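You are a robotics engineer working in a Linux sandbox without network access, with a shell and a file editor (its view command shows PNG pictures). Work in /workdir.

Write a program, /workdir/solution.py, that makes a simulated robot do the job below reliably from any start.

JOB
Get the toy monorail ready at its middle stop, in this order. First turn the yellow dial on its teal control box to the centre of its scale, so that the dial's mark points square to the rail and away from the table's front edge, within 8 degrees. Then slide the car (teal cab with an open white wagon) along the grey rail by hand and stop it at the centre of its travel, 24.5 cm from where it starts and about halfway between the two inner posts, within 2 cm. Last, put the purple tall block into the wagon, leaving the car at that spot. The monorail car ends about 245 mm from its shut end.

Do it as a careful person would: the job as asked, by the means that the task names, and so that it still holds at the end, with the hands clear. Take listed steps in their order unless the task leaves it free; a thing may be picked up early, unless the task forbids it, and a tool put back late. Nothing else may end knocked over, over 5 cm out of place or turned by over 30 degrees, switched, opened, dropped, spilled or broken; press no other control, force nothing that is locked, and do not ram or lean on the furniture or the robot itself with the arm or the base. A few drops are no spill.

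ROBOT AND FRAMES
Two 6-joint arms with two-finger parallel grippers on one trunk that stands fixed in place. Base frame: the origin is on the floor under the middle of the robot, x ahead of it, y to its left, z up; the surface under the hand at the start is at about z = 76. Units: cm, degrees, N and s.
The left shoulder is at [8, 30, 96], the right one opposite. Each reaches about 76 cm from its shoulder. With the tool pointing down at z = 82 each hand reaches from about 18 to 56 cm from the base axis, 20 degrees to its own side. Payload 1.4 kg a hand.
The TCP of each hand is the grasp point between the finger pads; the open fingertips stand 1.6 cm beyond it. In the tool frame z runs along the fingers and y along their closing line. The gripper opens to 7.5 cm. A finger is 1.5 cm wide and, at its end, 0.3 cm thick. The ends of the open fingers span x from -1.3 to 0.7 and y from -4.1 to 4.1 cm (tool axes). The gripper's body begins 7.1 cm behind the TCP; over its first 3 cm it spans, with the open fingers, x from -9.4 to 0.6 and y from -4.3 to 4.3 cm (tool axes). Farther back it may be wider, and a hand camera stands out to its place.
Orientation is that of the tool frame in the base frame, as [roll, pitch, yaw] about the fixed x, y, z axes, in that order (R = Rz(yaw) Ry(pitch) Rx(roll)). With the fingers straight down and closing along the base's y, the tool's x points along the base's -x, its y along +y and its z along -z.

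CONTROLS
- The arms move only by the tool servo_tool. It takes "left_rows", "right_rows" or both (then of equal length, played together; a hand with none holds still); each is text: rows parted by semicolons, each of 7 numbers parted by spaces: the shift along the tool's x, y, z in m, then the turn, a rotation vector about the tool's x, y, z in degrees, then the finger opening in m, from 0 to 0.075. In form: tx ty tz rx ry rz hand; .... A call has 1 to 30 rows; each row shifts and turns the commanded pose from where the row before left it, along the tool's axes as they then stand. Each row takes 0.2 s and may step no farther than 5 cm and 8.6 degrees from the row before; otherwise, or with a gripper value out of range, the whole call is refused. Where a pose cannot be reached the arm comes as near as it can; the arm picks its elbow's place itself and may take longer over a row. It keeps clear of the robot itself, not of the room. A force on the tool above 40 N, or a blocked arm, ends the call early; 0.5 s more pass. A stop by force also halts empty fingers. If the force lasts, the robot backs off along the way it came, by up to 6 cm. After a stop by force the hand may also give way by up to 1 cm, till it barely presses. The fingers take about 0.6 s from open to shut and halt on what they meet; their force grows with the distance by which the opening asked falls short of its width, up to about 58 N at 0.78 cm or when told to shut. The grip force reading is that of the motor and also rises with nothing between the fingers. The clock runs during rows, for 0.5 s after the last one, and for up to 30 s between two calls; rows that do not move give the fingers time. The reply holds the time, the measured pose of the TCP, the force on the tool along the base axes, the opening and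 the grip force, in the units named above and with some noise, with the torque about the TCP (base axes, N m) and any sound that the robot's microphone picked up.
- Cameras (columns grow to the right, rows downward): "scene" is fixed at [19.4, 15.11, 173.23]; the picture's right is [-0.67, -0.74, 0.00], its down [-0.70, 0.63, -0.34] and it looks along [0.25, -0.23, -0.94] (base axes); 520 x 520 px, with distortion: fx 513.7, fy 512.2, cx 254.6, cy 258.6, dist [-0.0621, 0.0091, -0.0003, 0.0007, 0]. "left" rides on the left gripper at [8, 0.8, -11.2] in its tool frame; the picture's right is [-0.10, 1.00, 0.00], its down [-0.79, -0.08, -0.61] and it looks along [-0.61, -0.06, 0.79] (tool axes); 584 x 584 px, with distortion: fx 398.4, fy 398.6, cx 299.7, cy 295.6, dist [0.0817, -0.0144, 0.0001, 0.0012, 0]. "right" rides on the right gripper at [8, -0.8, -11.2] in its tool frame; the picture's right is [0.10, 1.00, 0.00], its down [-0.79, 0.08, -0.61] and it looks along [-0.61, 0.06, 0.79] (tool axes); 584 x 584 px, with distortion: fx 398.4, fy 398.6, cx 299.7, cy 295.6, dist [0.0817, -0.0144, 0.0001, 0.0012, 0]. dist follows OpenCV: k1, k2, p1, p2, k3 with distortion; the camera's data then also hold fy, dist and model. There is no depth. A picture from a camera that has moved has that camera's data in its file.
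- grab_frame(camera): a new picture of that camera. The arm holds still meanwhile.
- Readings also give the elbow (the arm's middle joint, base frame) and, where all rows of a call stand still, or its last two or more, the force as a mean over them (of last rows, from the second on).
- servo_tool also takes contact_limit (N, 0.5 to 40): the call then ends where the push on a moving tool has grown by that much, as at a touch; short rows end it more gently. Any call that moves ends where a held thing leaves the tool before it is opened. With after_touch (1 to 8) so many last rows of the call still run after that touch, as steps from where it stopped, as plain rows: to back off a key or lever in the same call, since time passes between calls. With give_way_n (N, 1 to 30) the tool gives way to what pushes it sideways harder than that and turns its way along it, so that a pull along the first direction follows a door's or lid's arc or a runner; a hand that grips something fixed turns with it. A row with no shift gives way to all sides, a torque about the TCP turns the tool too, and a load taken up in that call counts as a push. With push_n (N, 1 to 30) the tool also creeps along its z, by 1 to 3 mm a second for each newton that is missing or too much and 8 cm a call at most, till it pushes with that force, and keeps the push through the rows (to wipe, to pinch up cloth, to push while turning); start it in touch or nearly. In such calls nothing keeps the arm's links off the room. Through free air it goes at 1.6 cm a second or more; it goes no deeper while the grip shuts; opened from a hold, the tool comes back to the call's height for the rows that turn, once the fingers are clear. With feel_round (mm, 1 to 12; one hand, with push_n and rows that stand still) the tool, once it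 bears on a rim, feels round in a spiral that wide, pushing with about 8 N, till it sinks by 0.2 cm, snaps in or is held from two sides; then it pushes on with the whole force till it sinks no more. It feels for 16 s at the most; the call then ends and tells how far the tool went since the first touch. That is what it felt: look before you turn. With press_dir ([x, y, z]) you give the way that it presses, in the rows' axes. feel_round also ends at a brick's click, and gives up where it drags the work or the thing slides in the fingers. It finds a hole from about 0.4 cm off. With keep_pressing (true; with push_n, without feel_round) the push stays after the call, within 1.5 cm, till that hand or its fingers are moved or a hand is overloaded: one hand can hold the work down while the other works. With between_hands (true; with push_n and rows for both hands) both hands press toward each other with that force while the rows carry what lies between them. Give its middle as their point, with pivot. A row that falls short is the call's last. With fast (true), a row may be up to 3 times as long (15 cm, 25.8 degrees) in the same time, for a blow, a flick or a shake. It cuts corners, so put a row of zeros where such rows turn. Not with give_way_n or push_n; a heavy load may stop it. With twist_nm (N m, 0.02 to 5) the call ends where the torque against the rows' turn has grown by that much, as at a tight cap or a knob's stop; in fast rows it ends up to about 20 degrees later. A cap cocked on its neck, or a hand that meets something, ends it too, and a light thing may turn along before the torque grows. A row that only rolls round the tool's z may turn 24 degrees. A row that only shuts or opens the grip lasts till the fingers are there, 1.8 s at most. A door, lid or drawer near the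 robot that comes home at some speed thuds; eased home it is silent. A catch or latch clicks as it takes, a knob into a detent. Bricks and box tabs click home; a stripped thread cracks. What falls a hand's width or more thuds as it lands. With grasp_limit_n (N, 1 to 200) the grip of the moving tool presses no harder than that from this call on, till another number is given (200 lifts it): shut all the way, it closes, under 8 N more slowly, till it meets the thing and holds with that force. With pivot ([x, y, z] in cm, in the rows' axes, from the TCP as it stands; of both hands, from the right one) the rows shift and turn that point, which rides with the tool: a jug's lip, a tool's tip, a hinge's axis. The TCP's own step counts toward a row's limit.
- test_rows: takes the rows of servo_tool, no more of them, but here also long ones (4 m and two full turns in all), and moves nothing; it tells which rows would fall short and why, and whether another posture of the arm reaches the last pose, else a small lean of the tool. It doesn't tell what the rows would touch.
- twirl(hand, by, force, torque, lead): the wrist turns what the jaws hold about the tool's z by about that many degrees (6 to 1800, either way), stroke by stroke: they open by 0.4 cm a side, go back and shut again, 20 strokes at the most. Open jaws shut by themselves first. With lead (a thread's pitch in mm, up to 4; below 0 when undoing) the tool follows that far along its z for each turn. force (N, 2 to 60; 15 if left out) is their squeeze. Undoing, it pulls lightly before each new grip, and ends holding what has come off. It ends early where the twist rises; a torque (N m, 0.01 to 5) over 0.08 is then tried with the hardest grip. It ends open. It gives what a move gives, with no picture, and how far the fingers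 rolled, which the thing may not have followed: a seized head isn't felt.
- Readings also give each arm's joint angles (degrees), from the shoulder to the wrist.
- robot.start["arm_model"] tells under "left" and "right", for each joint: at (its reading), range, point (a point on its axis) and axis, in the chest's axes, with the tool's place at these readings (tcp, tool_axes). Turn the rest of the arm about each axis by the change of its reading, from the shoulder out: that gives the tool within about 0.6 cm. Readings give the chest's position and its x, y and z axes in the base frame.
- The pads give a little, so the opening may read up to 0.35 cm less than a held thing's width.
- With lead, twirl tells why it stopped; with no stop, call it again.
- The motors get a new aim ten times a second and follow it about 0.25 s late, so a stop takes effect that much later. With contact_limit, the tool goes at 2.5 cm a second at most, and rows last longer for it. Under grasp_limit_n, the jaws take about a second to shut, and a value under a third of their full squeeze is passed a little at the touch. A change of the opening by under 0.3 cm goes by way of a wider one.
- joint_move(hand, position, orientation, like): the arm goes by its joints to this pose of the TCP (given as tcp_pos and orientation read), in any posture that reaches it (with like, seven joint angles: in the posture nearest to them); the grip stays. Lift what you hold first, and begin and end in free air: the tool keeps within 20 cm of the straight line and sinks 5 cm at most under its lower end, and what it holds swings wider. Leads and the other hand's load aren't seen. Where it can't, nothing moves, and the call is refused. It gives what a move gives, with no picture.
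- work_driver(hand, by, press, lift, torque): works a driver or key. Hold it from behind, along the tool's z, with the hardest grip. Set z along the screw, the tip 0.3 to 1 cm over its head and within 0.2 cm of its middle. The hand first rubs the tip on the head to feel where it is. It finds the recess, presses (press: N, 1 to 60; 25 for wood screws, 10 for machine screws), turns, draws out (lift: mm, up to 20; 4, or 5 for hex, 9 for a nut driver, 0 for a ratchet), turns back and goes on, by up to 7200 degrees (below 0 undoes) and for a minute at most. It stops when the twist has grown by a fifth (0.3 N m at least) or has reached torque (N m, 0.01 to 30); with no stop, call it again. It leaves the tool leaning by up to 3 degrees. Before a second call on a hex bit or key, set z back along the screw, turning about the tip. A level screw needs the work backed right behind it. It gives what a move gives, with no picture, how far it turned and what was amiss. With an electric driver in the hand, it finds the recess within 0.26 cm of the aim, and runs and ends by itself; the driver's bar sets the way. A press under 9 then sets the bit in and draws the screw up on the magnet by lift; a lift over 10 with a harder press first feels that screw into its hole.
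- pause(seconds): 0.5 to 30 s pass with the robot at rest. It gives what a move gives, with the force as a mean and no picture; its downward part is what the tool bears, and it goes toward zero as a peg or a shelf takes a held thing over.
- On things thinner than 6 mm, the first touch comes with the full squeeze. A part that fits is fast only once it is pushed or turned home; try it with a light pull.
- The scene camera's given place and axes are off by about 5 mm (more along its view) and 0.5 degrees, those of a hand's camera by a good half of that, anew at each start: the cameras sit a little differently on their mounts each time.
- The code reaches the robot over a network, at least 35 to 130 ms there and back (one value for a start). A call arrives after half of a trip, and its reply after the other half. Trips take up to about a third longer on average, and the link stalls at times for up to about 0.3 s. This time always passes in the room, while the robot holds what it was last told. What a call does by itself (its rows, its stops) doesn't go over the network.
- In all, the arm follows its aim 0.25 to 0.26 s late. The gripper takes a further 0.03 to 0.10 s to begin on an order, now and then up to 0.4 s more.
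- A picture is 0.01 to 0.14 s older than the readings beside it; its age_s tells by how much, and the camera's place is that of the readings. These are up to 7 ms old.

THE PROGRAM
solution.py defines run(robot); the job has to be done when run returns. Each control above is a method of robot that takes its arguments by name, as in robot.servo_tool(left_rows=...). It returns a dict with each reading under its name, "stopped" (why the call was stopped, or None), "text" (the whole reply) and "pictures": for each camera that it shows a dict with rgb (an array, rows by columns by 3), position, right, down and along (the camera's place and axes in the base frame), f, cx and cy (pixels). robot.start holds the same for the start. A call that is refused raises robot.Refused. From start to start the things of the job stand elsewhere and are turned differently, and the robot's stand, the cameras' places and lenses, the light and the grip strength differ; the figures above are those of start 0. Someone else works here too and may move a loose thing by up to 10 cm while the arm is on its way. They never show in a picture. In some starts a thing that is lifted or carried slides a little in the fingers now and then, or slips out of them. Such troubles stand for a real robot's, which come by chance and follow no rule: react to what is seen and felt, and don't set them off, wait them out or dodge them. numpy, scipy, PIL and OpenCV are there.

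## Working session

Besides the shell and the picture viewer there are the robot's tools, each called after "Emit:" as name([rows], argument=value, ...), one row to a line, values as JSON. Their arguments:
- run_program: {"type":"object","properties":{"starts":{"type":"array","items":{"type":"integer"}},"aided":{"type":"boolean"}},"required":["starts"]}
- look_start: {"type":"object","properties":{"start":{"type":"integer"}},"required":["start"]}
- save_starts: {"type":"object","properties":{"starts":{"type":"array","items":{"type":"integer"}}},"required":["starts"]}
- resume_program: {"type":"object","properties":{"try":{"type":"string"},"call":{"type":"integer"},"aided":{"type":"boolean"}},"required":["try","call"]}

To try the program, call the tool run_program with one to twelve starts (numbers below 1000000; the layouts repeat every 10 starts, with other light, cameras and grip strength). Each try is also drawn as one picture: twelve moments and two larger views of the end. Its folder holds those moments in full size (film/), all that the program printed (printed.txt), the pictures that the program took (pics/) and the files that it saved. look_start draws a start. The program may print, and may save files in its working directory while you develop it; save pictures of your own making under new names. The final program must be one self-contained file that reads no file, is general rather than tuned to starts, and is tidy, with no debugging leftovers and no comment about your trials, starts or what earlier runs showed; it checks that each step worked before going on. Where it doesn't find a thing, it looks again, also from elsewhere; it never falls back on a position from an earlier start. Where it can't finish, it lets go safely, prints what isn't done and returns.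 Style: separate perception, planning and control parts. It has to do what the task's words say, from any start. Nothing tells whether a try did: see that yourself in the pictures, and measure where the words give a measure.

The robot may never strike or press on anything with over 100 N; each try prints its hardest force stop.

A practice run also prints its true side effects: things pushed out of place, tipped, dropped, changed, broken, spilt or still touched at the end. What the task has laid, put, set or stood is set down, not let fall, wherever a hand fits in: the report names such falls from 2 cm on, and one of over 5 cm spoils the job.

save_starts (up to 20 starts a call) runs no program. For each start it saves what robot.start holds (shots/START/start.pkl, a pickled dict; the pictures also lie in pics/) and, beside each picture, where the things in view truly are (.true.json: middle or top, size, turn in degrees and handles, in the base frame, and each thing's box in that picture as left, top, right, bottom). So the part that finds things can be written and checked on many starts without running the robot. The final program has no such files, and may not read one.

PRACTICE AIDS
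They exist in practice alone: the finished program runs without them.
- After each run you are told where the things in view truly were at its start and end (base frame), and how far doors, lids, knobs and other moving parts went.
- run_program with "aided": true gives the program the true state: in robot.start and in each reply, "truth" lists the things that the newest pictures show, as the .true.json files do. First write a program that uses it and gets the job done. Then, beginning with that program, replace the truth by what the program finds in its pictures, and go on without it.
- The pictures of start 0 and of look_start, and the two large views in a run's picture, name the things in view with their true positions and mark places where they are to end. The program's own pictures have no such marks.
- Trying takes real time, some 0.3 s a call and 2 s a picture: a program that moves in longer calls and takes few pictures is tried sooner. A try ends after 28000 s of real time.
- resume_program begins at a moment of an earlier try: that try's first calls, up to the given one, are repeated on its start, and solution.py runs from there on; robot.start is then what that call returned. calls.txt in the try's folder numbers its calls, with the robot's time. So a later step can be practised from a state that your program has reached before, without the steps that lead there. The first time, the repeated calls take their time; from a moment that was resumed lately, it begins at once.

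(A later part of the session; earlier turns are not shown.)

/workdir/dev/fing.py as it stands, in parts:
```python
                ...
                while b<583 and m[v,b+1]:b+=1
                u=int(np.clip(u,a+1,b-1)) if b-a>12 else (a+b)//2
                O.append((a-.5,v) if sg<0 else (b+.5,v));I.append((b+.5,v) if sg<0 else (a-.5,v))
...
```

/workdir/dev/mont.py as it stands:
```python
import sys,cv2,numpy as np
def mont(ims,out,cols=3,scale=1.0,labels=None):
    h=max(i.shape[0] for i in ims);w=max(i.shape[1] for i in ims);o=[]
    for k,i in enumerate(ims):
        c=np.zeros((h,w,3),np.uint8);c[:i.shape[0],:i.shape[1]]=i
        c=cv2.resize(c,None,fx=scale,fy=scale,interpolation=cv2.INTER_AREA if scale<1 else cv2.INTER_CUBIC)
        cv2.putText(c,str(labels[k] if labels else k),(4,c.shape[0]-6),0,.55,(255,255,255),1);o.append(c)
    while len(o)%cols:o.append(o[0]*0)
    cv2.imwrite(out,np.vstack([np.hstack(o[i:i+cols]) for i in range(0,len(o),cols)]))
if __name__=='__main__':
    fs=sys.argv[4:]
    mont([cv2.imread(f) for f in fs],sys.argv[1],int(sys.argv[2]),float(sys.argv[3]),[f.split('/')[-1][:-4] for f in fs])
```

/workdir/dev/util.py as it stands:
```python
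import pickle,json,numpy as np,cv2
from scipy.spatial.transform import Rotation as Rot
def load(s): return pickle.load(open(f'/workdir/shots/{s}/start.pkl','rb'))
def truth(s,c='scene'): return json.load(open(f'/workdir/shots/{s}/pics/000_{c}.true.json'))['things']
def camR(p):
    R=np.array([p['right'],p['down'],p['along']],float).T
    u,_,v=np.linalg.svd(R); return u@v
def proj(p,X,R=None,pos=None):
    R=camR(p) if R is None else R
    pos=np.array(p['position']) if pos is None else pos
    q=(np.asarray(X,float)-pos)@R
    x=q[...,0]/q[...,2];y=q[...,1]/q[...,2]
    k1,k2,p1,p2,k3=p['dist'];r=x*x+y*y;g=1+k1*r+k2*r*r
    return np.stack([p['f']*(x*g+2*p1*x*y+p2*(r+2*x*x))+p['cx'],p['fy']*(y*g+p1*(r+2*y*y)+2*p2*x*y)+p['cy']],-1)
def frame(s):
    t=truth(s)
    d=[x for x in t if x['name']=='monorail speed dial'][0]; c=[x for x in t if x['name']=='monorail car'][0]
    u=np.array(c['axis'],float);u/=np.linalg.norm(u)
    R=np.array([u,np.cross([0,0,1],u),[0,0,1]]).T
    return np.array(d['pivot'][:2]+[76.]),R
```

View /workdir/dev/a.png

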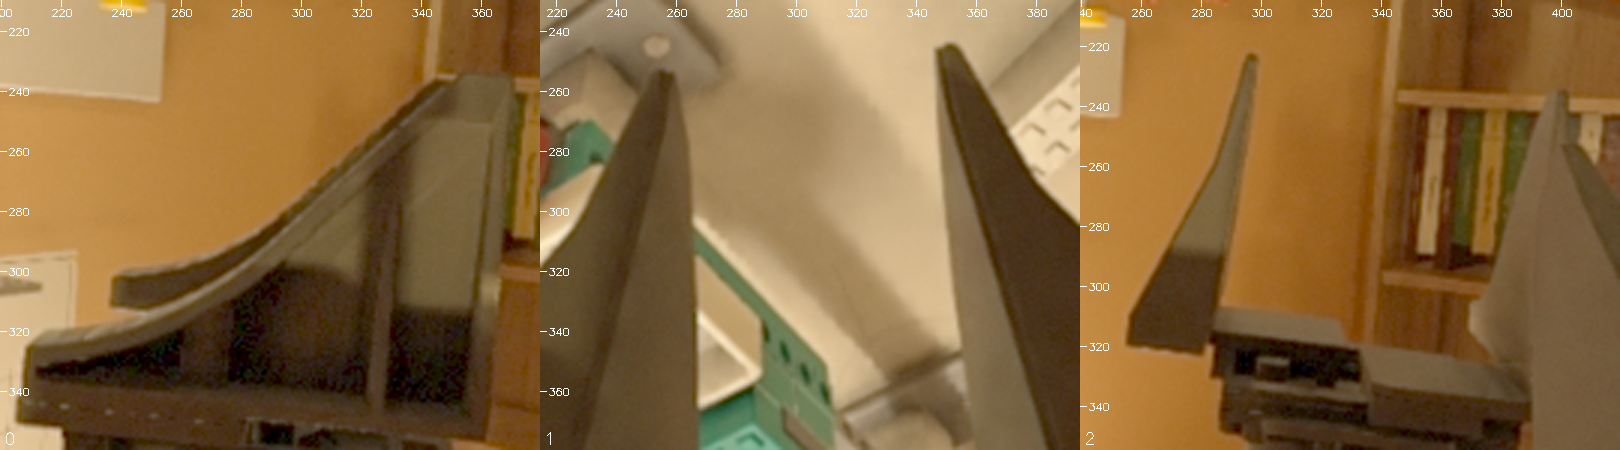

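```bash
cd /workdir && sed -i 's/u=int(np.clip(u,a+1,b-1)) if b-a>12 else (a+b)\/\/2/u=(a+b)\/\/2/' dev/fing.py && python3 dev/fing.py
```

```text
[ 1.4  1.2  0.8  0.4  0.  -0.5 -1.  -1.5 -2.  -3.  -4.  -5.  -6. ]
('right', -1) 54 [ 0.6  -4.05  1.6 ] [0.   0.25 0.37]
[[ 0.31  0.35  0.42  0.49  0.56  0.65  0.73  0.91  1.14  1.55  1.97  2.37  2.38]
 [-0.27 -0.76 -0.57 -0.94 -1.34 -2.   -2.25 -2.76 -2.73 -2.99 -2.99 -2.99 -2.99]]
('right', 1) 18 [0.6  3.93 1.55] [0.   0.41 0.35]
[[ 0.25  0.28  0.36  0.42  0.49  0.59  0.69  0.86  1.09  1.47  1.9   2.23  2.23]
 [-1.32 -1.2  -1.45 -2.01 -2.15 -2.08 -2.42 -2.75 -3.09 -3.15 -3.15 -3.15 -3.15]]
```

```bash
mkdir -p /workdir/dev/parts && cd /workdir/dev/parts && cat > 1_head.py <<'E'
"""Readies the toy monorail: centres the dial, slides the car to mid-travel and loads the purple block.

Lengths are in cm and angles in degrees; poses are 4 x 4 matrices. The rail frame has its origin on the
table under the dial, x along the rail away from the control box, y toward the table's front edge, z up.
"""
import itertools
from dataclasses import dataclass

import cv2
import numpy as np
from scipy import ndimage, optimize
from scipy.spatial.transform import Rotation


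# ---------------------------------------------------------------------------------------------------
# The job and the shapes of its things (boxes are pairs of opposite corners)
# ---------------------------------------------------------------------------------------------------

GOAL_TRAVEL, FULL_TRAVEL = 24.5, 49.0
TRAVEL_TOLERANCE, TRAVEL_AIM = 2.0, 0.8
DIAL_TOLERANCE, DIAL_AIM = 8.0, 3.0
TABLE_HEIGHT = 76.0

TABLE = ((-100, -45, -3), (76, 17, 0))
CONTROL_BOX = ((-5, -4.45, 0.6), (5, 4.45, 3.95))
DIAL_RADIUS, DIAL_TOP = 1.4, 6.1
RAIL = ((8, -1, 4.8), (70, 1, 5.8))
BUFFER = ((8.1, -1.2, 5.8), (8.8, 1.2, 7.4))
POSTS = [((x - 1, -1.2, 0), (x + 1, 1.2, 4.8)) for x in (11, 28, 47, 66)]
FEET = [((x - 2, -3.8, 0), (x + 2, 3.8, 0.6)) for x in (11, 28, 47, 66)]

CHASSIS = ((9.02, -2, 4.85), (19.98, 2, 7.05))
CAB = ((16, -2, 7.05), (19.98, 2, 10.15))
WAGON = ((9.2, -2.5, 7.1), (15.6, 2.5, 9.05))
WAGON_HOLD = ((9.5, -2.2, 7.4), (15.3, 2.2, 9.05))
WAGON_WALLS = [((9.2, -2.5, 7.1), (9.5, 2.5, 9.05)), ((15.3, -2.5, 7.1), (15.6, 2.5, 9.05)),
               ((9.2, -2.5, 7.1), (15.6, -2.2, 9.05)), ((9.2, 2.2, 7.1), (15.6, 2.5, 9.05))]

BLOCK_STANDING, BLOCK_LYING = (3.0, 2.0, 3.0), (3.0, 3.0, 2.0)

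FULLY_OPEN = 7.5
FINGER_FRONT = 0.6
# Cuts through a finger in the tool frame: z, x of its back edge, thickness.
FINGER_CUTS = np.array([(1.6, -0.65, 0.26), (-1.1, -2.6, 0.72), (-4.0, -5.3, 1.93), (-7.0, -9.4, 3.1)])


class Unfinished(Exception):
    """A step of the job cannot be completed."""


# ---------------------------------------------------------------------------------------------------
# Geometry
# ---------------------------------------------------------------------------------------------------

UP = np.array([0.0, 0.0, 1.0])


def make_pose(position=(0, 0, 0), rotation=np.eye(3)):
    pose = np.eye(4)
    pose[:3, :3], pose[:3, 3] = rotation, position
    return pose


def turn(rotation_vector):
    return Rotation.from_rotvec(rotation_vector, degrees=True).as_matrix()


def turn_vector(rotation):
    return Rotation.from_matrix(rotation).as_rotvec(degrees=True)


def to_world(pose, points):
    return np.asarray(points, float) @ pose[:3, :3].T + pose[:3, 3]


def to_local(pose, points):
    return (np.asarray(points, float) - pose[:3, 3]) @ pose[:3, :3]


def shifted(pose, shift):
    return make_pose(pose[:3, 3] + shift, pose[:3, :3])


def bearing(vector):
    return np.degrees(np.arctan2(vector[1], vector[0]))


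def wrap(angle):
    return (angle + 180) % 360 - 180


def corners(box):
    return np.array(list(itertools.product(*zip(*box))), float)


def along_rail(boxes, travel):
    return list(np.array(boxes, float) + (travel, 0, 0))


def box_distance(points, boxes):
    """Distance of each point from the nearest of the boxes, negative inside."""
    boxes = np.asarray(boxes, float)
    gaps = np.maximum(boxes[:, 0] - points[:, None], points[:, None] - boxes[:, 1])
    return (np.linalg.norm(np.maximum(gaps, 0), axis=2) + np.minimum(gaps.max(2), 0)).min(1)


def finger_edges(opening, side, depths):
    """Tool-frame points on a finger's outer front, inner front and inner back edge."""
    back, thickness = (np.interp(-depths, -FINGER_CUTS[:, 0], FINGER_CUTS[:, k]) for k in (1, 2))
    front, inner = np.full(len(depths), FINGER_FRONT), np.full(len(depths), side * opening / 2)
    return np.c_[front, inner + side * thickness, depths], np.c_[front, inner, depths], np.c_[back, inner, depths]


E
cat > 2_perception.py <<'E'
# ---------------------------------------------------------------------------------------------------
# Perception
# ---------------------------------------------------------------------------------------------------

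# Ranges of log(green / red) and of log(blue / green).
COLOURS = {
    "teal": ((0.08, 3.0), (-0.95, -0.12)),
    "yellow": ((-1.1, 0.0), (-5.0, -0.72)),
    "purple": ((-1.25, -0.28), (-0.2, 1.0)),
}
# How far a fit may leave its guess: along, then about, the thing's own axes.
SLACK_FREE = (1.5, 1.5, 1.5, 3, 3, 3)
SLACK_ON_TABLE = (2, 2, 0.01, 0.01, 0.01, 20)
SLACK_ON_RAIL = (2, 0.5, 0.01, 0.01, 0.01, 0.01)
SLACK_RESTING = (2, 2, 0.3, 1.5, 1.5, 20)
SLACK_HELD = (0.5, 0.1, 0.5, 2, 8, 2)


def sample(image, pixels):
    """Bilinear samples of an image at (column, row) positions."""
    if image.ndim == 3:
        return np.stack([sample(image[..., k], pixels) for k in range(image.shape[2])], -1)
    return ndimage.map_coordinates(image, [pixels[..., 1], pixels[..., 0]], float, order=1, mode="nearest")


class View:
    """A picture with its camera's pose; `clear` marks the pixels that the gripper leaves free."""

    def __init__(self, picture, correction=np.eye(4)):
        self.rgb = np.asarray(picture["rgb"], np.float32)
        axes = np.column_stack([picture["right"], picture["down"], picture["along"]])
        self.pose = correction @ make_pose(picture["position"], Rotation.from_matrix(axes).as_matrix())
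        self.focal = np.array([picture["f"], picture.get("fy", picture["f"])])
        self.middle = np.array([picture["cx"], picture["cy"]])
        self.distortion = picture.get("dist", np.zeros(5))
        self.clear = np.zeros(self.rgb.shape[:2], bool)
        self.clear[3:-3, 3:-3] = True
        red, green, blue = np.moveaxis(np.log(cv2.GaussianBlur(self.rgb, (0, 0), 0.8) + 4), 2, 0)
        self.masks = {name: (a[0] < green - red) & (green - red < a[1]) & (b[0] < blue - green) & (blue - green < b[1])
                      for name, (a, b) in COLOURS.items()}

    def _distort(self, flat):
        k1, k2, p1, p2, k3 = self.distortion
        x, y = flat[..., 0], flat[..., 1]
        r2 = x * x + y * y
        gain = 1 + r2 * (k1 + r2 * (k2 + r2 * k3))
        return np.stack([x * gain + 2 * p1 * x * y + p2 * (r2 + 2 * x * x),
                         y * gain + 2 * p2 * x * y + p1 * (r2 + 2 * y * y)], -1)

    def project(self, points):
        local = to_local(self.pose, points)
        flat = np.clip(local[..., :2] / np.maximum(local[..., 2:], 0.5), -1.5, 1.5)
        return self._distort(flat) * self.focal + self.middle

    def rays(self, pixels):
        flat = seen = (np.asarray(pixels, float) - self.middle) / self.focal
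        for _ in range(5):
            flat = flat + seen - self._distort(flat)
        rays = np.concatenate([flat, np.ones_like(flat[..., :1])], -1) @ self.pose[:3, :3].T
        return rays / np.linalg.norm(rays, axis=-1, keepdims=True)

    def on_level(self, pixels, height):
        """Where the pixels' rays are at this height above the table."""
        rays = self.rays(pixels)
        return self.pose[:3, 3] + rays * (TABLE_HEIGHT + height - self.pose[2, 3]) / np.minimum(rays[..., 2:], -1e-3)

    def blobs(self, colour, height):
        """The patches of a colour, largest first, as (middle, area, pixels), if they are at this height."""
        mask = cv2.morphologyEx((self.masks[colour] & self.clear).astype(np.uint8), cv2.MORPH_OPEN, np.ones((3, 3)))
        count, labels, stats, middles = cv2.connectedComponentsWithStats(mask)
        found = []
        for k in range(1, count):
            if stats[k, cv2.CC_STAT_AREA] >= 15:
                middle = self.on_level(middles[k], height)
                area = stats[k, cv2.CC_STAT_AREA] * to_local(self.pose, middle)[2] ** 2 / self.focal.prod()
                found.append((middle, area, np.argwhere(labels == k)[:, ::-1]))
        return sorted(found, key=lambda blob: -blob[1])

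    def cover(self, points):
        """Marks the convex body with these corners as hiding what lies behind it."""
        hull = cv2.convexHull(np.round(self.project(points)).astype(np.int32))
        hidden = cv2.fillConvexPoly(np.zeros(self.clear.shape, np.uint8), hull, 1)
        self.clear &= cv2.dilate(hidden, np.ones((7, 7))) == 0


class Shape:
    """Boxes in a thing's own frame: the painted ones show its colour, the plain ones only hide it."""

    def __init__(self, colour, painted, plain=()):
        self.colour, self.painted = colour, len(painted)
        self.boxes = np.array([*painted, *plain], float)
        self.size = np.ptp(self.boxes.reshape(-1, 3), axis=0)
        points, directions = [], []
        for (low, high), axis in itertools.product(self.boxes, np.eye(3)):
            for corner in np.unique(corners((low, high - axis * (high - low))), axis=0):
                for distance in np.arange(0.3, axis @ (high - low) - 0.25, 0.2):
                    points.append(corner + distance * axis)
                    directions.append(axis)
        self.edge_points, self.edge_directions = np.array(points), np.array(directions)

    def cast(self, view, pose, pixels):
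        """For each pixel: whether it shows the colour, and how far away its ray meets the thing."""
        rays = view.rays(pixels) @ pose[:3, :3] + 1e-12
        reach = (self.boxes - to_local(pose, view.pose[:3, 3])) / rays[..., None, None, :]
        enter, leave = reach.min(-2).max(-1), reach.max(-2).min(-1)
        distance = np.where((enter < leave) & (enter > 0), enter, np.inf)
        return np.isfinite(distance.min(-1)) & (distance.argmin(-1) < self.painted), distance.min(-1)

    def hides(self, view, pose, points):
        distance = self.cast(view, pose, view.project(points))[1]
        return distance < np.linalg.norm(points - view.pose[:3, 3], axis=-1) - 0.1

    def outline(self, view, pose):
        """The edge points that bound the colour in this view, with their outward normals in the picture."""
        points = to_world(pose, self.edge_points)
        pixels = view.project(points)
        tangents = view.project(to_world(pose, self.edge_points + 0.01 * self.edge_directions)) - pixels
        normals = tangents[:, ::-1] * (1, -1) / (np.linalg.norm(tangents, axis=1, keepdims=True) + 1e-9)
        outward = self.cast(view, pose, pixels - normals)[0].astype(int) - self.cast(view, pose, pixels + normals)[0]
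        keep = (outward != 0) & ~self.hides(view, pose, points) & (sample(view.clear, pixels) > 0.99)
        return self.edge_points[keep], (normals * outward[:, None])[keep]

    def render(self, view, pose, border):
        """A grid of pixels round the thing, with what `cast` tells of each."""
        ends = view.project(to_world(pose, corners((self.boxes.min((0, 1)), self.boxes.max((0, 1))))))
        last = np.array(view.clear.shape[::-1]) - 1
        low = np.clip(ends.min(0) - border, 0, last).astype(int)
        high = np.clip(ends.max(0) + border, 0, last).astype(int)
        step = 1 + (high - low).max() // 130
        grid = np.stack(np.meshgrid(*(np.arange(a, b + 1, step) for a, b in zip(low, high))), -1)
        return (grid, *self.cast(view, pose, grid))


BOX_SHAPE = Shape("teal", [CONTROL_BOX])
CAR_SHAPE = Shape("teal", [CHASSIS, CAB], [WAGON])
STATION_SHAPE = Shape("teal", [CONTROL_BOX, CHASSIS, CAB], [WAGON])


def block_shape(size):
    return Shape("purple", [np.outer((-0.5, 0.5), size)])


@dataclass
class Sighting:
    """A shape, where it was seen, and how well it covers the colour there (0 to 1)."""
    shape: Shape
    pose: np.ndarray
    match: float = 0.0


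def edge_offsets(view, colour, pixels, normals, reach):
    """How far along each normal the colour ends, to a fraction of a pixel, and whether it clearly does."""
    steps = np.arange(-reach - 3, reach + 4)
    profile = sample(view.masks[colour], pixels[:, None] + steps[:, None] * normals[:, None])
    drop = ndimage.correlate1d(profile, np.array([1, 1, 1, 0, -1, -1, -1]) / 3, axis=1)[:, 3:-3]
    best = (drop - 0.3 * np.abs(steps[3:-3]) / reach).argmax(1)
    ends = pixels + steps[3 + best, None] * normals
    fine = np.arange(-3.5, 2.6, 0.5)
    colours = sample(view.rgb, ends[:, None] + fine[:, None] * normals[:, None])
    slope = np.sum((colours[:, 2:] - colours[:, :-2]) ** 2, axis=2) + 1e-6
    weight = np.maximum(slope - 0.4 * slope.max(1, keepdims=True), 0)
    found = (drop[np.arange(len(best)), best] > 0.55) & (sample(view.clear, ends + 2 * normals) > 0.99)
    return steps[3 + best] + weight @ fine[1:-1] / weight.sum(1), found


def overlap(view, shape, pose, screen=None):
    """Shared part of the area that the shape should fill and the area that its colour does fill."""
    grid, expected, distance = shape.render(view, pose, 6)
    seen, usable = (mask[grid[..., 1], grid[..., 0]] for mask in (view.masks[shape.colour], view.clear))
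    if screen:
        expected = expected & (screen.shape.cast(view, screen.pose, grid)[1] > distance - 0.1)
    return np.sum(expected & seen & usable) / max(np.sum((expected | seen) & usable), 30)


def fit(view, shape, guess, slack, reaches=(14, 10, 7, 5, 4, 4), screen=None):
    """Moves the shape from its guessed pose till its outline lies on the edges of its colour."""
    def moved(change):
        return guess @ make_pose(centre + change[:3], turn(change[3:])) @ make_pose(-centre)

    centre, change = shape.boxes.mean((0, 1)), np.zeros(6)
    stiffness = np.diag(1 / np.array(slack, float))
    for reach in reaches:
        points, normals = shape.outline(view, moved(change))
        if screen:
            shown = ~screen.shape.hides(view, screen.pose, to_world(moved(change), points))
            points, normals = points[shown], normals[shown]
        pixels = view.project(to_world(moved(change), points))
        offsets, found = edge_offsets(view, shape.colour, pixels, normals, reach)
        if found.sum() < 10:
            return Sighting(shape, guess)
        slopes = np.stack([np.sum((view.project(to_world(moved(change + nudge), points)) - pixels) * normals, 1) / 0.01
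                           for nudge in 0.01 * np.eye(6)], 1)
        step = np.zeros(6)
        for spread in np.linspace(reach, reach / 5, 6):
            weight = 0.5 * found / np.hypot(1, (offsets - slopes @ step) / spread)
            step = np.linalg.lstsq(np.vstack([slopes * weight[:, None], stiffness]),
                                   np.r_[offsets * weight, -stiffness @ change], rcond=None)[0]
        change += step
    return Sighting(shape, moved(change), overlap(view, shape, moved(change), screen))


def find_near(view, shape, guess):
    """Finds a part of the monorail within a few cm of its guessed pose in a hand camera's view."""
    grid, expected, _ = shape.render(view, guess, 15)
    if expected.sum() < 50:
        return Sighting(shape, guess)
    evidence = np.where(view.clear, view.masks[shape.colour] - 0.3, 0).astype(np.float32)
    template = np.zeros_like(evidence)
    template[grid[..., 1], grid[..., 0]] = expected - 0.4
    scores = cv2.matchTemplate(np.pad(evidence, 80), template, cv2.TM_CCORR)
    centre = to_world(guess, shape.boxes.mean((0, 1)))
    ray = view.rays(view.project(centre) + cv2.minMaxLoc(scores)[3] - 80)
    seen = view.pose[:3, 3] + ray * np.linalg.norm(centre - view.pose[:3, 3])
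    return fit(view, shape, shifted(guess, seen - centre), SLACK_FREE, (18, 14, 10, 7, 5, 4, 4))


def find_monorail(view):
    """The rail frame, from the teal box that bears a yellow dial and the car at its shut end; or None."""
    sightings = []
    for _, area, pixels in view.blobs("teal", CONTROL_BOX[1][2]):
        face = cv2.fillConvexPoly(np.zeros(view.clear.shape, np.uint8), cv2.convexHull(pixels.astype(np.int32)), 1)
        knob = np.argwhere(ndimage.binary_erosion(face, iterations=5) & view.masks["yellow"] & (view.rgb[..., 0] > 100))
        if not 45 < area < 170 or len(knob) < 25:
            continue
        dial = view.on_level(np.median(knob, 0)[::-1], DIAL_TOP)
        for cab, cab_area, _ in view.blobs("teal", CAB[1][2] - 1):
            if 8 < cab_area < 60 and abs(np.linalg.norm((cab - dial)[:2]) - np.mean(CAB, 0)[0]) < 3:
                guess = make_pose(dial - DIAL_TOP * UP, turn(bearing(cab - dial) * UP))
                sightings.append(fit(view, STATION_SHAPE, guess, SLACK_ON_TABLE, (7, 5, 4, 3, 3)))
    best = max(sightings, key=lambda sighting: sighting.match, default=None)
    return best.pose if best and best.match > 0.6 else None


def find_travel(view, rail):
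    """How far the car stands from its shut end in the scene view; None if it isn't in plain sight."""
    for cab, area, _ in view.blobs("teal", CAB[1][2] - 1):
        travel, aside, _ = to_local(rail, cab) - np.mean(CAB, 0)
        if 8 < area < 60 and abs(aside) < 3 and -3 < travel < FULL_TRAVEL + 3:
            car = fit(view, CAR_SHAPE, rail @ make_pose((travel, 0, 0)), SLACK_ON_RAIL, (8, 6, 4, 3, 3))
            if car.match > 0.55:
                return to_local(rail, car.pose[:3, 3])[0]
    return None


def read_dial(view, box):
    """The angle, counter-clockwise from above, from the scale's centre to the dial's mark; or None."""
    def ring(centre, radii, angles):
        spokes = np.stack([np.sin(np.radians(angles)), -np.cos(np.radians(angles)), 0 * angles], -1)
        return sample(view.rgb, view.project(to_world(box, (*centre, DIAL_TOP) + spokes[:, None] * np.c_[radii])))

    def rim_contrast(centre):
        colours = ring(centre, DIAL_RADIUS + np.array([-0.12, -0.05, 0.05, 0.12]), far_side)
        return np.mean(colours[..., 0] @ (1, 1, -1, -1))

    far_side = bearing(to_local(box, view.pose[:3, 3])) - 90 + np.arange(-90.0, 91, 5)
    rough = max(itertools.product(np.arange(-0.5, 0.51, 0.1), repeat=2), key=rim_contrast)
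    centre = max((np.add(rough, nudge) for nudge in itertools.product(np.arange(-0.08, 0.09, 0.02), repeat=2)),
                 key=rim_contrast)
    angles = np.arange(-85.0, 86)
    colours = ring(centre, np.linspace(0.6, 1.15, 8), angles)
    paleness = ndimage.gaussian_filter1d(np.mean(colours[..., 2] / (colours[..., 0] + 4), 1), 3)
    paleness -= np.median(paleness)
    if rim_contrast(centre) < 20 or paleness.max() < 0.04:
        return None
    weight = np.maximum(paleness - paleness.max() / 2, 0) * (np.abs(angles - angles[paleness.argmax()]) < 20)
    return weight @ angles / weight.sum()


def fit_resting_block(view, rail, pixels, base, slack, screen):
    """The block, standing or lying on a level at this height, that best explains a purple patch."""
    sightings = []
    for size in (BLOCK_STANDING, BLOCK_LYING):
        shape, centre = block_shape(size), view.on_level(pixels.mean(0), base + size[2] / 2)
        guesses = [make_pose(centre, rail[:3, :3] @ turn(yaw * UP)) for yaw in range(0, 180 if size[1] < 3 else 90, 15)]
        guesses.sort(key=lambda guess: -overlap(view, shape, guess, screen))
        reaches = (12, 8, 6, 4, 4) if len(pixels) > 600 else (4, 3, 3)
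        sightings += [fit(view, shape, guess, slack, reaches, screen) for guess in guesses[:3]]
    return max(sightings, key=lambda block: block.match + 0.02 * (block.shape.size[2] == BLOCK_STANDING[2]))


def monorail_screen(rail, travel):
    """The parts of the monorail that may hide the block."""
    return Sighting(Shape(None, [], [RAIL, *POSTS, *along_rail([CHASSIS, CAB, *WAGON_WALLS], travel)]), rail)


def find_block(view, rail, travel, slack):
    """The purple block, resting on the table or in the wagon; or None."""
    screen = monorail_screen(rail, travel)
    for middle, area, pixels in view.blobs("purple", 1.5):
        sight_line = to_local(rail, [view.on_level(pixels.mean(0), height) for height in np.arange(8.9, 10.2, 0.2)])
        in_wagon = box_distance(sight_line * (1, 1, 0) + (-travel, 0, 8), [WAGON]).min() < 0
        on_table = box_distance(to_local(rail, [middle]), [TABLE])[0] < 2 and 1.5 < area < 40
        if in_wagon or on_table:
            block = fit_resting_block(view, rail, pixels, WAGON_HOLD[0][2] if in_wagon else 0, slack, screen)
            if block.match > 0.4:
                return block
    return None


def find_mount_error(views):
    """How far the hand's camera sits from its given place, from the open fingers' outline.

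    The views are posed in the tool frame, and so is the result.
    """
    camera = views[0]
    points, normals = [], []
    for side in (-1, 1):
        outer, inner, back = finger_edges(FULLY_OPEN, side, np.linspace(1.6, -3.5, 25))
        chain = np.vstack([outer[:0:-1], np.linspace(outer[0], inner[0], 6), back[1:18]])
        tangents = np.gradient(camera.project(chain), axis=0)
        points.append(chain)
        normals.append(side * tangents[:, ::-1] * (-1, 1) / np.linalg.norm(tangents, axis=1, keepdims=True))
    points, normals = np.vstack(points), np.vstack(normals)
    images = [view.rgb.sum(2) for view in views]

    def contrast(errors, gap):
        pixels = camera.project(points - (errors @ camera.pose[:3, :3].T)[..., None, :])
        total = 0
        for image in images:
            inside, outside, backdrop = (sample(image, pixels + k * normals) for k in (-gap, gap, 4))
            total += np.clip((outside - inside) / (np.maximum(backdrop, outside) + 60), -0.1, 1).mean(-1)
        return total

    across = np.arange(-1.2, 1.21, 0.08)
    grid = np.array(list(itertools.product(across, across, np.arange(-1.5, 1.51, 0.3))))
    rough = grid[contrast(grid, 2.5).argmax()]
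    best = optimize.minimize(lambda error: -contrast(error, 1.0), rough, method="Nelder-Mead",
                             options={"initial_simplex": rough + np.vstack([np.zeros(3), np.diag([0.04, 0.04, 0.15])])})
    return camera.pose[:3, :3] @ best.x if -best.fun > 0.08 else np.zeros(3)


E
cd /workdir && cat > dev/t1.py <<'E'
import sys,time;sys.path.insert(0,'dev')
from util import load,truth,frame,pickle,Rot
from mont import mont
exec(open('dev/parts/1_head.py').read()+open('dev/parts/2_perception.py').read())
np.set_printoptions(precision=2,suppress=True,linewidth=200)
def draw(view,sights,gamma=.6):
    im=(255*(view.rgb[...,::-1]/255)**gamma).astype(np.uint8).copy()
    for s in sights:
        if s is None: continue
        pts,_=s.shape.outline(view,s.pose)
        for u,v in np.round(view.project(to_world(s.pose,pts))).astype(int): cv2.circle(im,(int(u),int(v)),0 if len(im)<550 else 1,(0,0,255),-1)
    return im
def toolpose(st,h): return make_pose(st[h+'_tcp_pos'],Rot.from_euler('xyz',st[h+'_orientation'],degrees=True).as_matrix())
if __name__=='__main__':
  E=[]
  for s in range(60):
    d=load(s);v=View(d['pictures']['scene']);O,F=frame(s);T=make_pose(O,F);t=time.time()
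    r=find_monorail(v)
    if r is None: print(s,'none',end=';');continue
    b=find_block(v,r,0,SLACK_ON_TABLE);tb=[x for x in truth(s) if 'block' in x['name']][0]
    E.append([*to_local(T,r[:3,3])[:2],wrap(bearing(r[:3,0])-bearing(F[:,0])),find_travel(v,r) or 9,*(to_local(r,b.pose[:3,3])-to_local(T,tb['centre'])),wrap(2*(bearing(b.pose[:3,0])-tb['yaw']))/2,b.match,time.time()-t])
    if abs(E[-1][2])>1.5 or abs(E[-1][3])>.3 or abs(E[-1][6])>.1 or abs(E[-1][7])>10:print(s,np.array(E[-1]))
  print();print(np.median(E,0));print(np.std(E,0))
  L=pickle.load(open('runs/002_start5/log.pkl','rb'));T=make_pose(*frame(5));ims=[]
  for i,(st,r) in enumerate(L[:14]):
    tool=toolpose(st,'left');p=r['pictures']['left'];t=time.time()
    v=View(p,np.linalg.inv(tool));m=find_mount_error([v]);print(i,v.pose[:3,3],m,round(time.time()-t,1),end=' ')
    v=View(p,make_pose(tool[:3,:3]@m))
    for side in(-1,1): v.cover(to_world(tool,np.vstack(finger_edges(7.5,side,FINGER_CUTS[:,0]))))
    if i>=12:
        s=find_block(v,T,0,SLACK_RESTING);print(s.pose[:3,3],bearing(s.pose[:3,0]),s.shape.size,s.match)
    else:
        s=find_near(v,BOX_SHAPE if 6<=i<=10 else CAR_SHAPE,T);C=T@np.linalg.inv(s.pose)
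        print((C@tool-tool)[:3,3],turn_vector(C[:3,:3]),round(s.match,2),read_dial(v,s.pose) if 6<=i<=10 else '')
    ims.append(draw(v,[s])[:330])
  mont([ims[i] for i in (1,2,3,7,9,13)],'dev/a.png')
E
python3 dev/t1.py
```

```text
0 [  0.31   0.29  -0.21   9.     0.11  -0.14   0.   -14.13   0.59   0.21]
1 [ 0.59  0.25  0.24  9.   -0.43 -0.87  0.   71.48  0.48  0.21]
5 none;6 none;8 [ 0.29  0.1   0.42  9.   -0.04 -0.16  0.    2.26  0.6   0.22]
9 [ 1.32 -0.8   1.5  -0.11  0.05 -0.34  0.   -3.05  0.65  0.2 ]
10 [-0.86 -1.63 -2.27  0.04 -0.94  2.14  0.   -2.43  0.7   0.2 ]
12 [ 0.87  1.01  0.71 -0.03  0.69 -0.38  0.   33.02  0.6   0.21]
14 [-0.04 -0.1   1.05  9.    0.06 -0.4   0.    1.28  0.63  0.21]
15 [ 1.43  0.89 -1.28  9.   -0.46 -0.49  0.   46.18  0.56  0.19]
16 none;17 [ 1.81 -0.69 -2.77 -0.08 -1.03  2.1   0.    1.29  0.67  0.18]
18 [-0.57 -1.47 -2.19  0.15 -0.24  2.27 -0.   -0.3   0.72  0.2 ]
22 [ 0.47 -0.76 -0.16 -0.01 -0.09  0.36  0.   17.62  0.64  0.19]
23 [ -0.29   0.67  -0.67  -0.03  -0.15   0.23   0.   -21.01   0.69   0.19]
25 none;26 none;28 [ 0.78  0.01 -0.74 -0.11  0.02  0.11  0.   22.    0.62  0.19]
29 [  0.79   0.29   0.63   9.     0.25  -0.46   0.   -21.43   0.57   0.19]
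30 [-0.55 -0.69  0.57  9.    0.34 -0.17 -0.   -2.36  0.69  0.2 ]
35 [ -0.97   1.2    0.35   9.    -0.1   -0.09   0.   -21.74   0.67   0.18]
36 none;39 [-1.49  0.22  0.56  0.08  0.2  -0.59  0.   28.82  0.65  0.2 ]
41 [-0.56 -1.02  1.03  9.    0.16 -0.26 -0.    1.22  0.6   0.19]
42 [-0.1  -1.46  2.02  9.    0.77 -0.96  0.   23.95  0.61  0.19]
45 none;46 none;48 [ 0.08  0.23  0.27  0.01  0.2  -0.17  0.   18.32  0.64  0.19]
51 [ 0.86  1.16  1.7   0.05  0.23 -0.74  0.    2.11  0.65  0.2 ]
53 [-0.01 -0.32 -0.76  9.    0.35  0.69  0.    0.79  0.86  0.2 ]
55 none;56 none;57 [-1.55 -0.21  0.59  9.   -0.28 -0.54  0.   -8.41  0.58  0.2 ]
58 [ 0.5   0.1   1.23 -0.06  0.46 -0.54  0.   24.37  0.63  0.18]
59 [  0.92  -0.22   0.9    9.     0.28  -0.24   0.   -11.44   0.69   0.19]

[ 0.18 -0.11  0.35 -0.01  0.05 -0.13  0.    1.28  0.65  0.2 ]
[ 0.7   0.67  0.96  3.96  0.33  0.65  0.   15.85  0.07  0.01]
0 [  8.     0.89 -11.13] [ 0.31 -0.1   0.01] 0.2 [0.09 0.01 0.38] [-0.82 -2.48  0.46] 0.75 
1 [  8.01   0.89 -11.14] [ 0.29 -0.1   0.05] 0.2 [-0.04  0.02  0.48] [-1.54 -1.67  0.41] 0.79 
2 [  8.     0.9  -11.16] [ 0.3  -0.1   0.05] 0.1 [-0.35 -0.11  1.16] [-1.24 -1.73 -0.07] 0.88 
3 [  8.02   0.89 -11.13] [ 0.29 -0.11  0.01] 0.1 [-0.84 -0.33  1.33] [ 0.05 -2.47  1.54] 0.84 
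4 [  8.09   0.83 -11.13] [ 0.22 -0.04  0.01] 0.1 [ 0.43 -0.06  1.27] [ 3.77  1.81 -3.44] 0.74 
5 [  7.91   0.83 -11.1 ] [ 0.4  -0.05  0.02] 0.1 [ 0.35 -0.34  0.12] [ 0.77 -1.14  0.98] 0.67 
6 [  7.98   0.9  -11.12] [ 0.33 -0.09  0.04] 0.1 [-0.27 -0.29  0.41] [-1.   -3.11  0.61] 0.87 31.08342085265489
7 [  8.02   0.87 -11.14] [ 0.29 -0.09  0.05] 0.1 [-0.9  -0.48  0.58] [-1.77 -3.7   0.26] 0.92 26.997357695117532
8 [  8.13   0.86 -11.15] [ 0.17 -0.09  0.03] 0.1 [ 0.57 -0.09  0.19] [-2.9   1.43  0.09] 0.86 26.712485590533415
9 [  8.06   0.9  -11.14] [ 0.25 -0.12  0.02] 0.1 [-0.39 -0.47  0.23] [-1.6  -2.63  0.22] 0.87 30.298717685919424
10 [  8.     0.88 -11.14] [ 0.31 -0.1   0.01] 0.1 [-0.26 -0.83  0.48] [ 0.06 -2.57  0.44] 0.9 25.929834170771425
11 [  8.     0.88 -11.12] [ 0.3  -0.08  0.  ] 0.1 [-0.39 -0.62  1.48] [ 3.33 -2.55  1.93] 0.8 
12 [  8.03   0.88 -11.1 ] [ 0.23 -0.1  -0.02] 0.1 [35.94 49.25 77.08] 73.36269669343956 [3. 2. 3.] 0.6781319028084569
13 [  8.06   0.87 -11.11] [ 0.21 -0.03 -0.01] 0.1 [36.11 49.15 77.1 ] 75.18027369885316 [3. 2. 3.] 0.6653404067197171
```

View /workdir/dev/a.png

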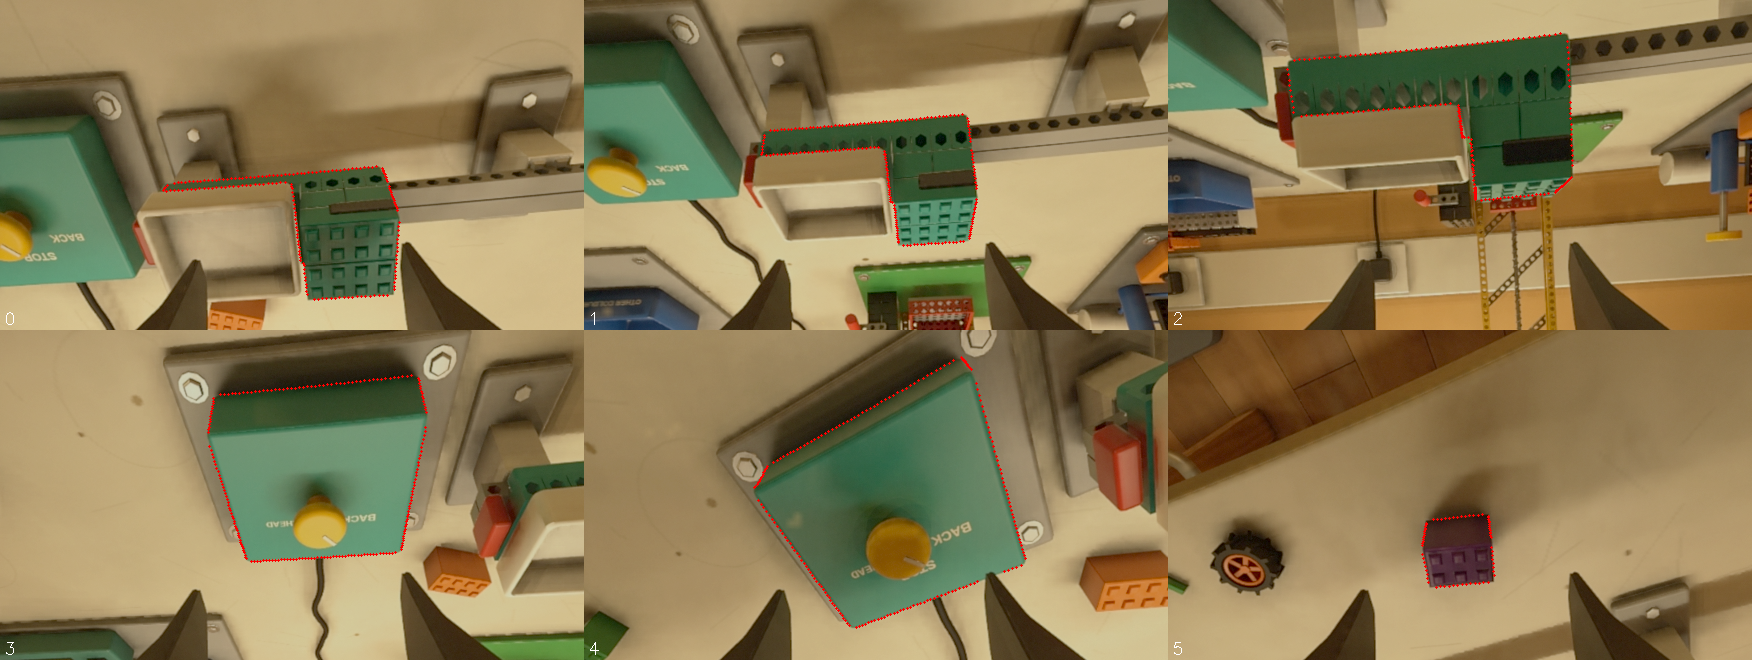

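```bash
cd /workdir && cat > dev/t2.py <<'E'
import sys;sys.path.insert(0,'dev')
from t1 import *
L=pickle.load(open('runs/002_start5/log.pkl','rb'));T=make_pose(*frame(5));ims=[]
for st,r in pickle.load(open('runs/005_start26/log.pkl','rb')):
    c,p=list(r['pictures'].items())[0]
    if c!='scene':v=View(p,np.linalg.inv(toolpose(st,c)));print(c,v.pose[:3,3],turn_vector(v.pose[:3,:3]))
def chroma(v,x,y,w,k):
    l=np.log(cv2.GaussianBlur(v.rgb,(0,0),.8)+4)[y:y+w,x:x+w];a=l[...,1]-l[...,0];b=l[...,2]-l[...,1]
    cm=lambda z:cv2.applyColorMap(np.clip(z*255,0,255).astype(np.uint8),cv2.COLORMAP_TURBO)
    return [cv2.resize(i,(250,250),interpolation=cv2.INTER_NEAREST) for i in [(255*(v.rgb[y:y+w,x:x+w,::-1]/255)**.6).astype(np.uint8),cm((a+.5)/1 if k=='t' else (b-a+.5)/1.5)]]
for i in (6,7,8,9,10):
    v=View(L[i][1]['pictures']['left']);s=find_near(v,BOX_SHAPE,T)
    U,V=np.meshgrid(np.linspace(2.5,-2.5,250),np.linspace(-2.5,2.5,250))
    im=sample(v.rgb,v.project(to_world(s.pose,np.stack([U,V,U*0+DIAL_TOP],-1))))[...,::-1].astype(np.uint8).copy()
    cv2.circle(im,(125,125),70,(255,0,0));cv2.circle(im,(125,125),1,(255,0,0));ims.append(im)
ims.append(cv2.applyColorMap(np.tile(np.linspace(0,255,250).astype(np.uint8),(250,1)),cv2.COLORMAP_TURBO))
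ims+=chroma(View(L[13][1]['pictures']['left']),230,160,120,'p')+chroma(View(L[9][1]['pictures']['left']),150,10,310,'t')+chroma(View(L[1][1]['pictures']['left']),130,80,290,'t')
for s in (10,17,42):
    v=View(load(s)['pictures']['scene']);T=make_pose(*frame(s));x,y=v.project(to_world(T,(8,0,4))).astype(int)-80;ims+=chroma(v,x,y,160,'t')
    r=find_monorail(v);ims[-2]=cv2.resize(draw(v,[Sighting(STATION_SHAPE,r)])[y:y+160,x:x+160],(250,250))
for s in (1,12,15):
    v=View(load(s)['pictures']['scene']);x,y=v.project([x for x in truth(s) if 'block' in x['name']][0]['centre']).astype(int)-22;ims+=chroma(v,x,y,44,'p')
mont(ims,'dev/a.png',6)
E
python3 dev/t2.py
```

```text
right [  8.07  -0.78 -11.19] [-30.7  -27.66  81.11]
right [  8.09  -0.76 -11.17] [-30.69 -27.76  81.12]
left [  7.94   0.79 -11.15] [-28.54 -31.39  91.64]
right [  8.08  -0.73 -11.21] [-30.6  -27.79  81.1 ]
left [  7.93   0.78 -11.14] [-28.51 -31.31  91.72]
left [  7.94   0.79 -11.13] [-28.56 -31.38  91.66]
```

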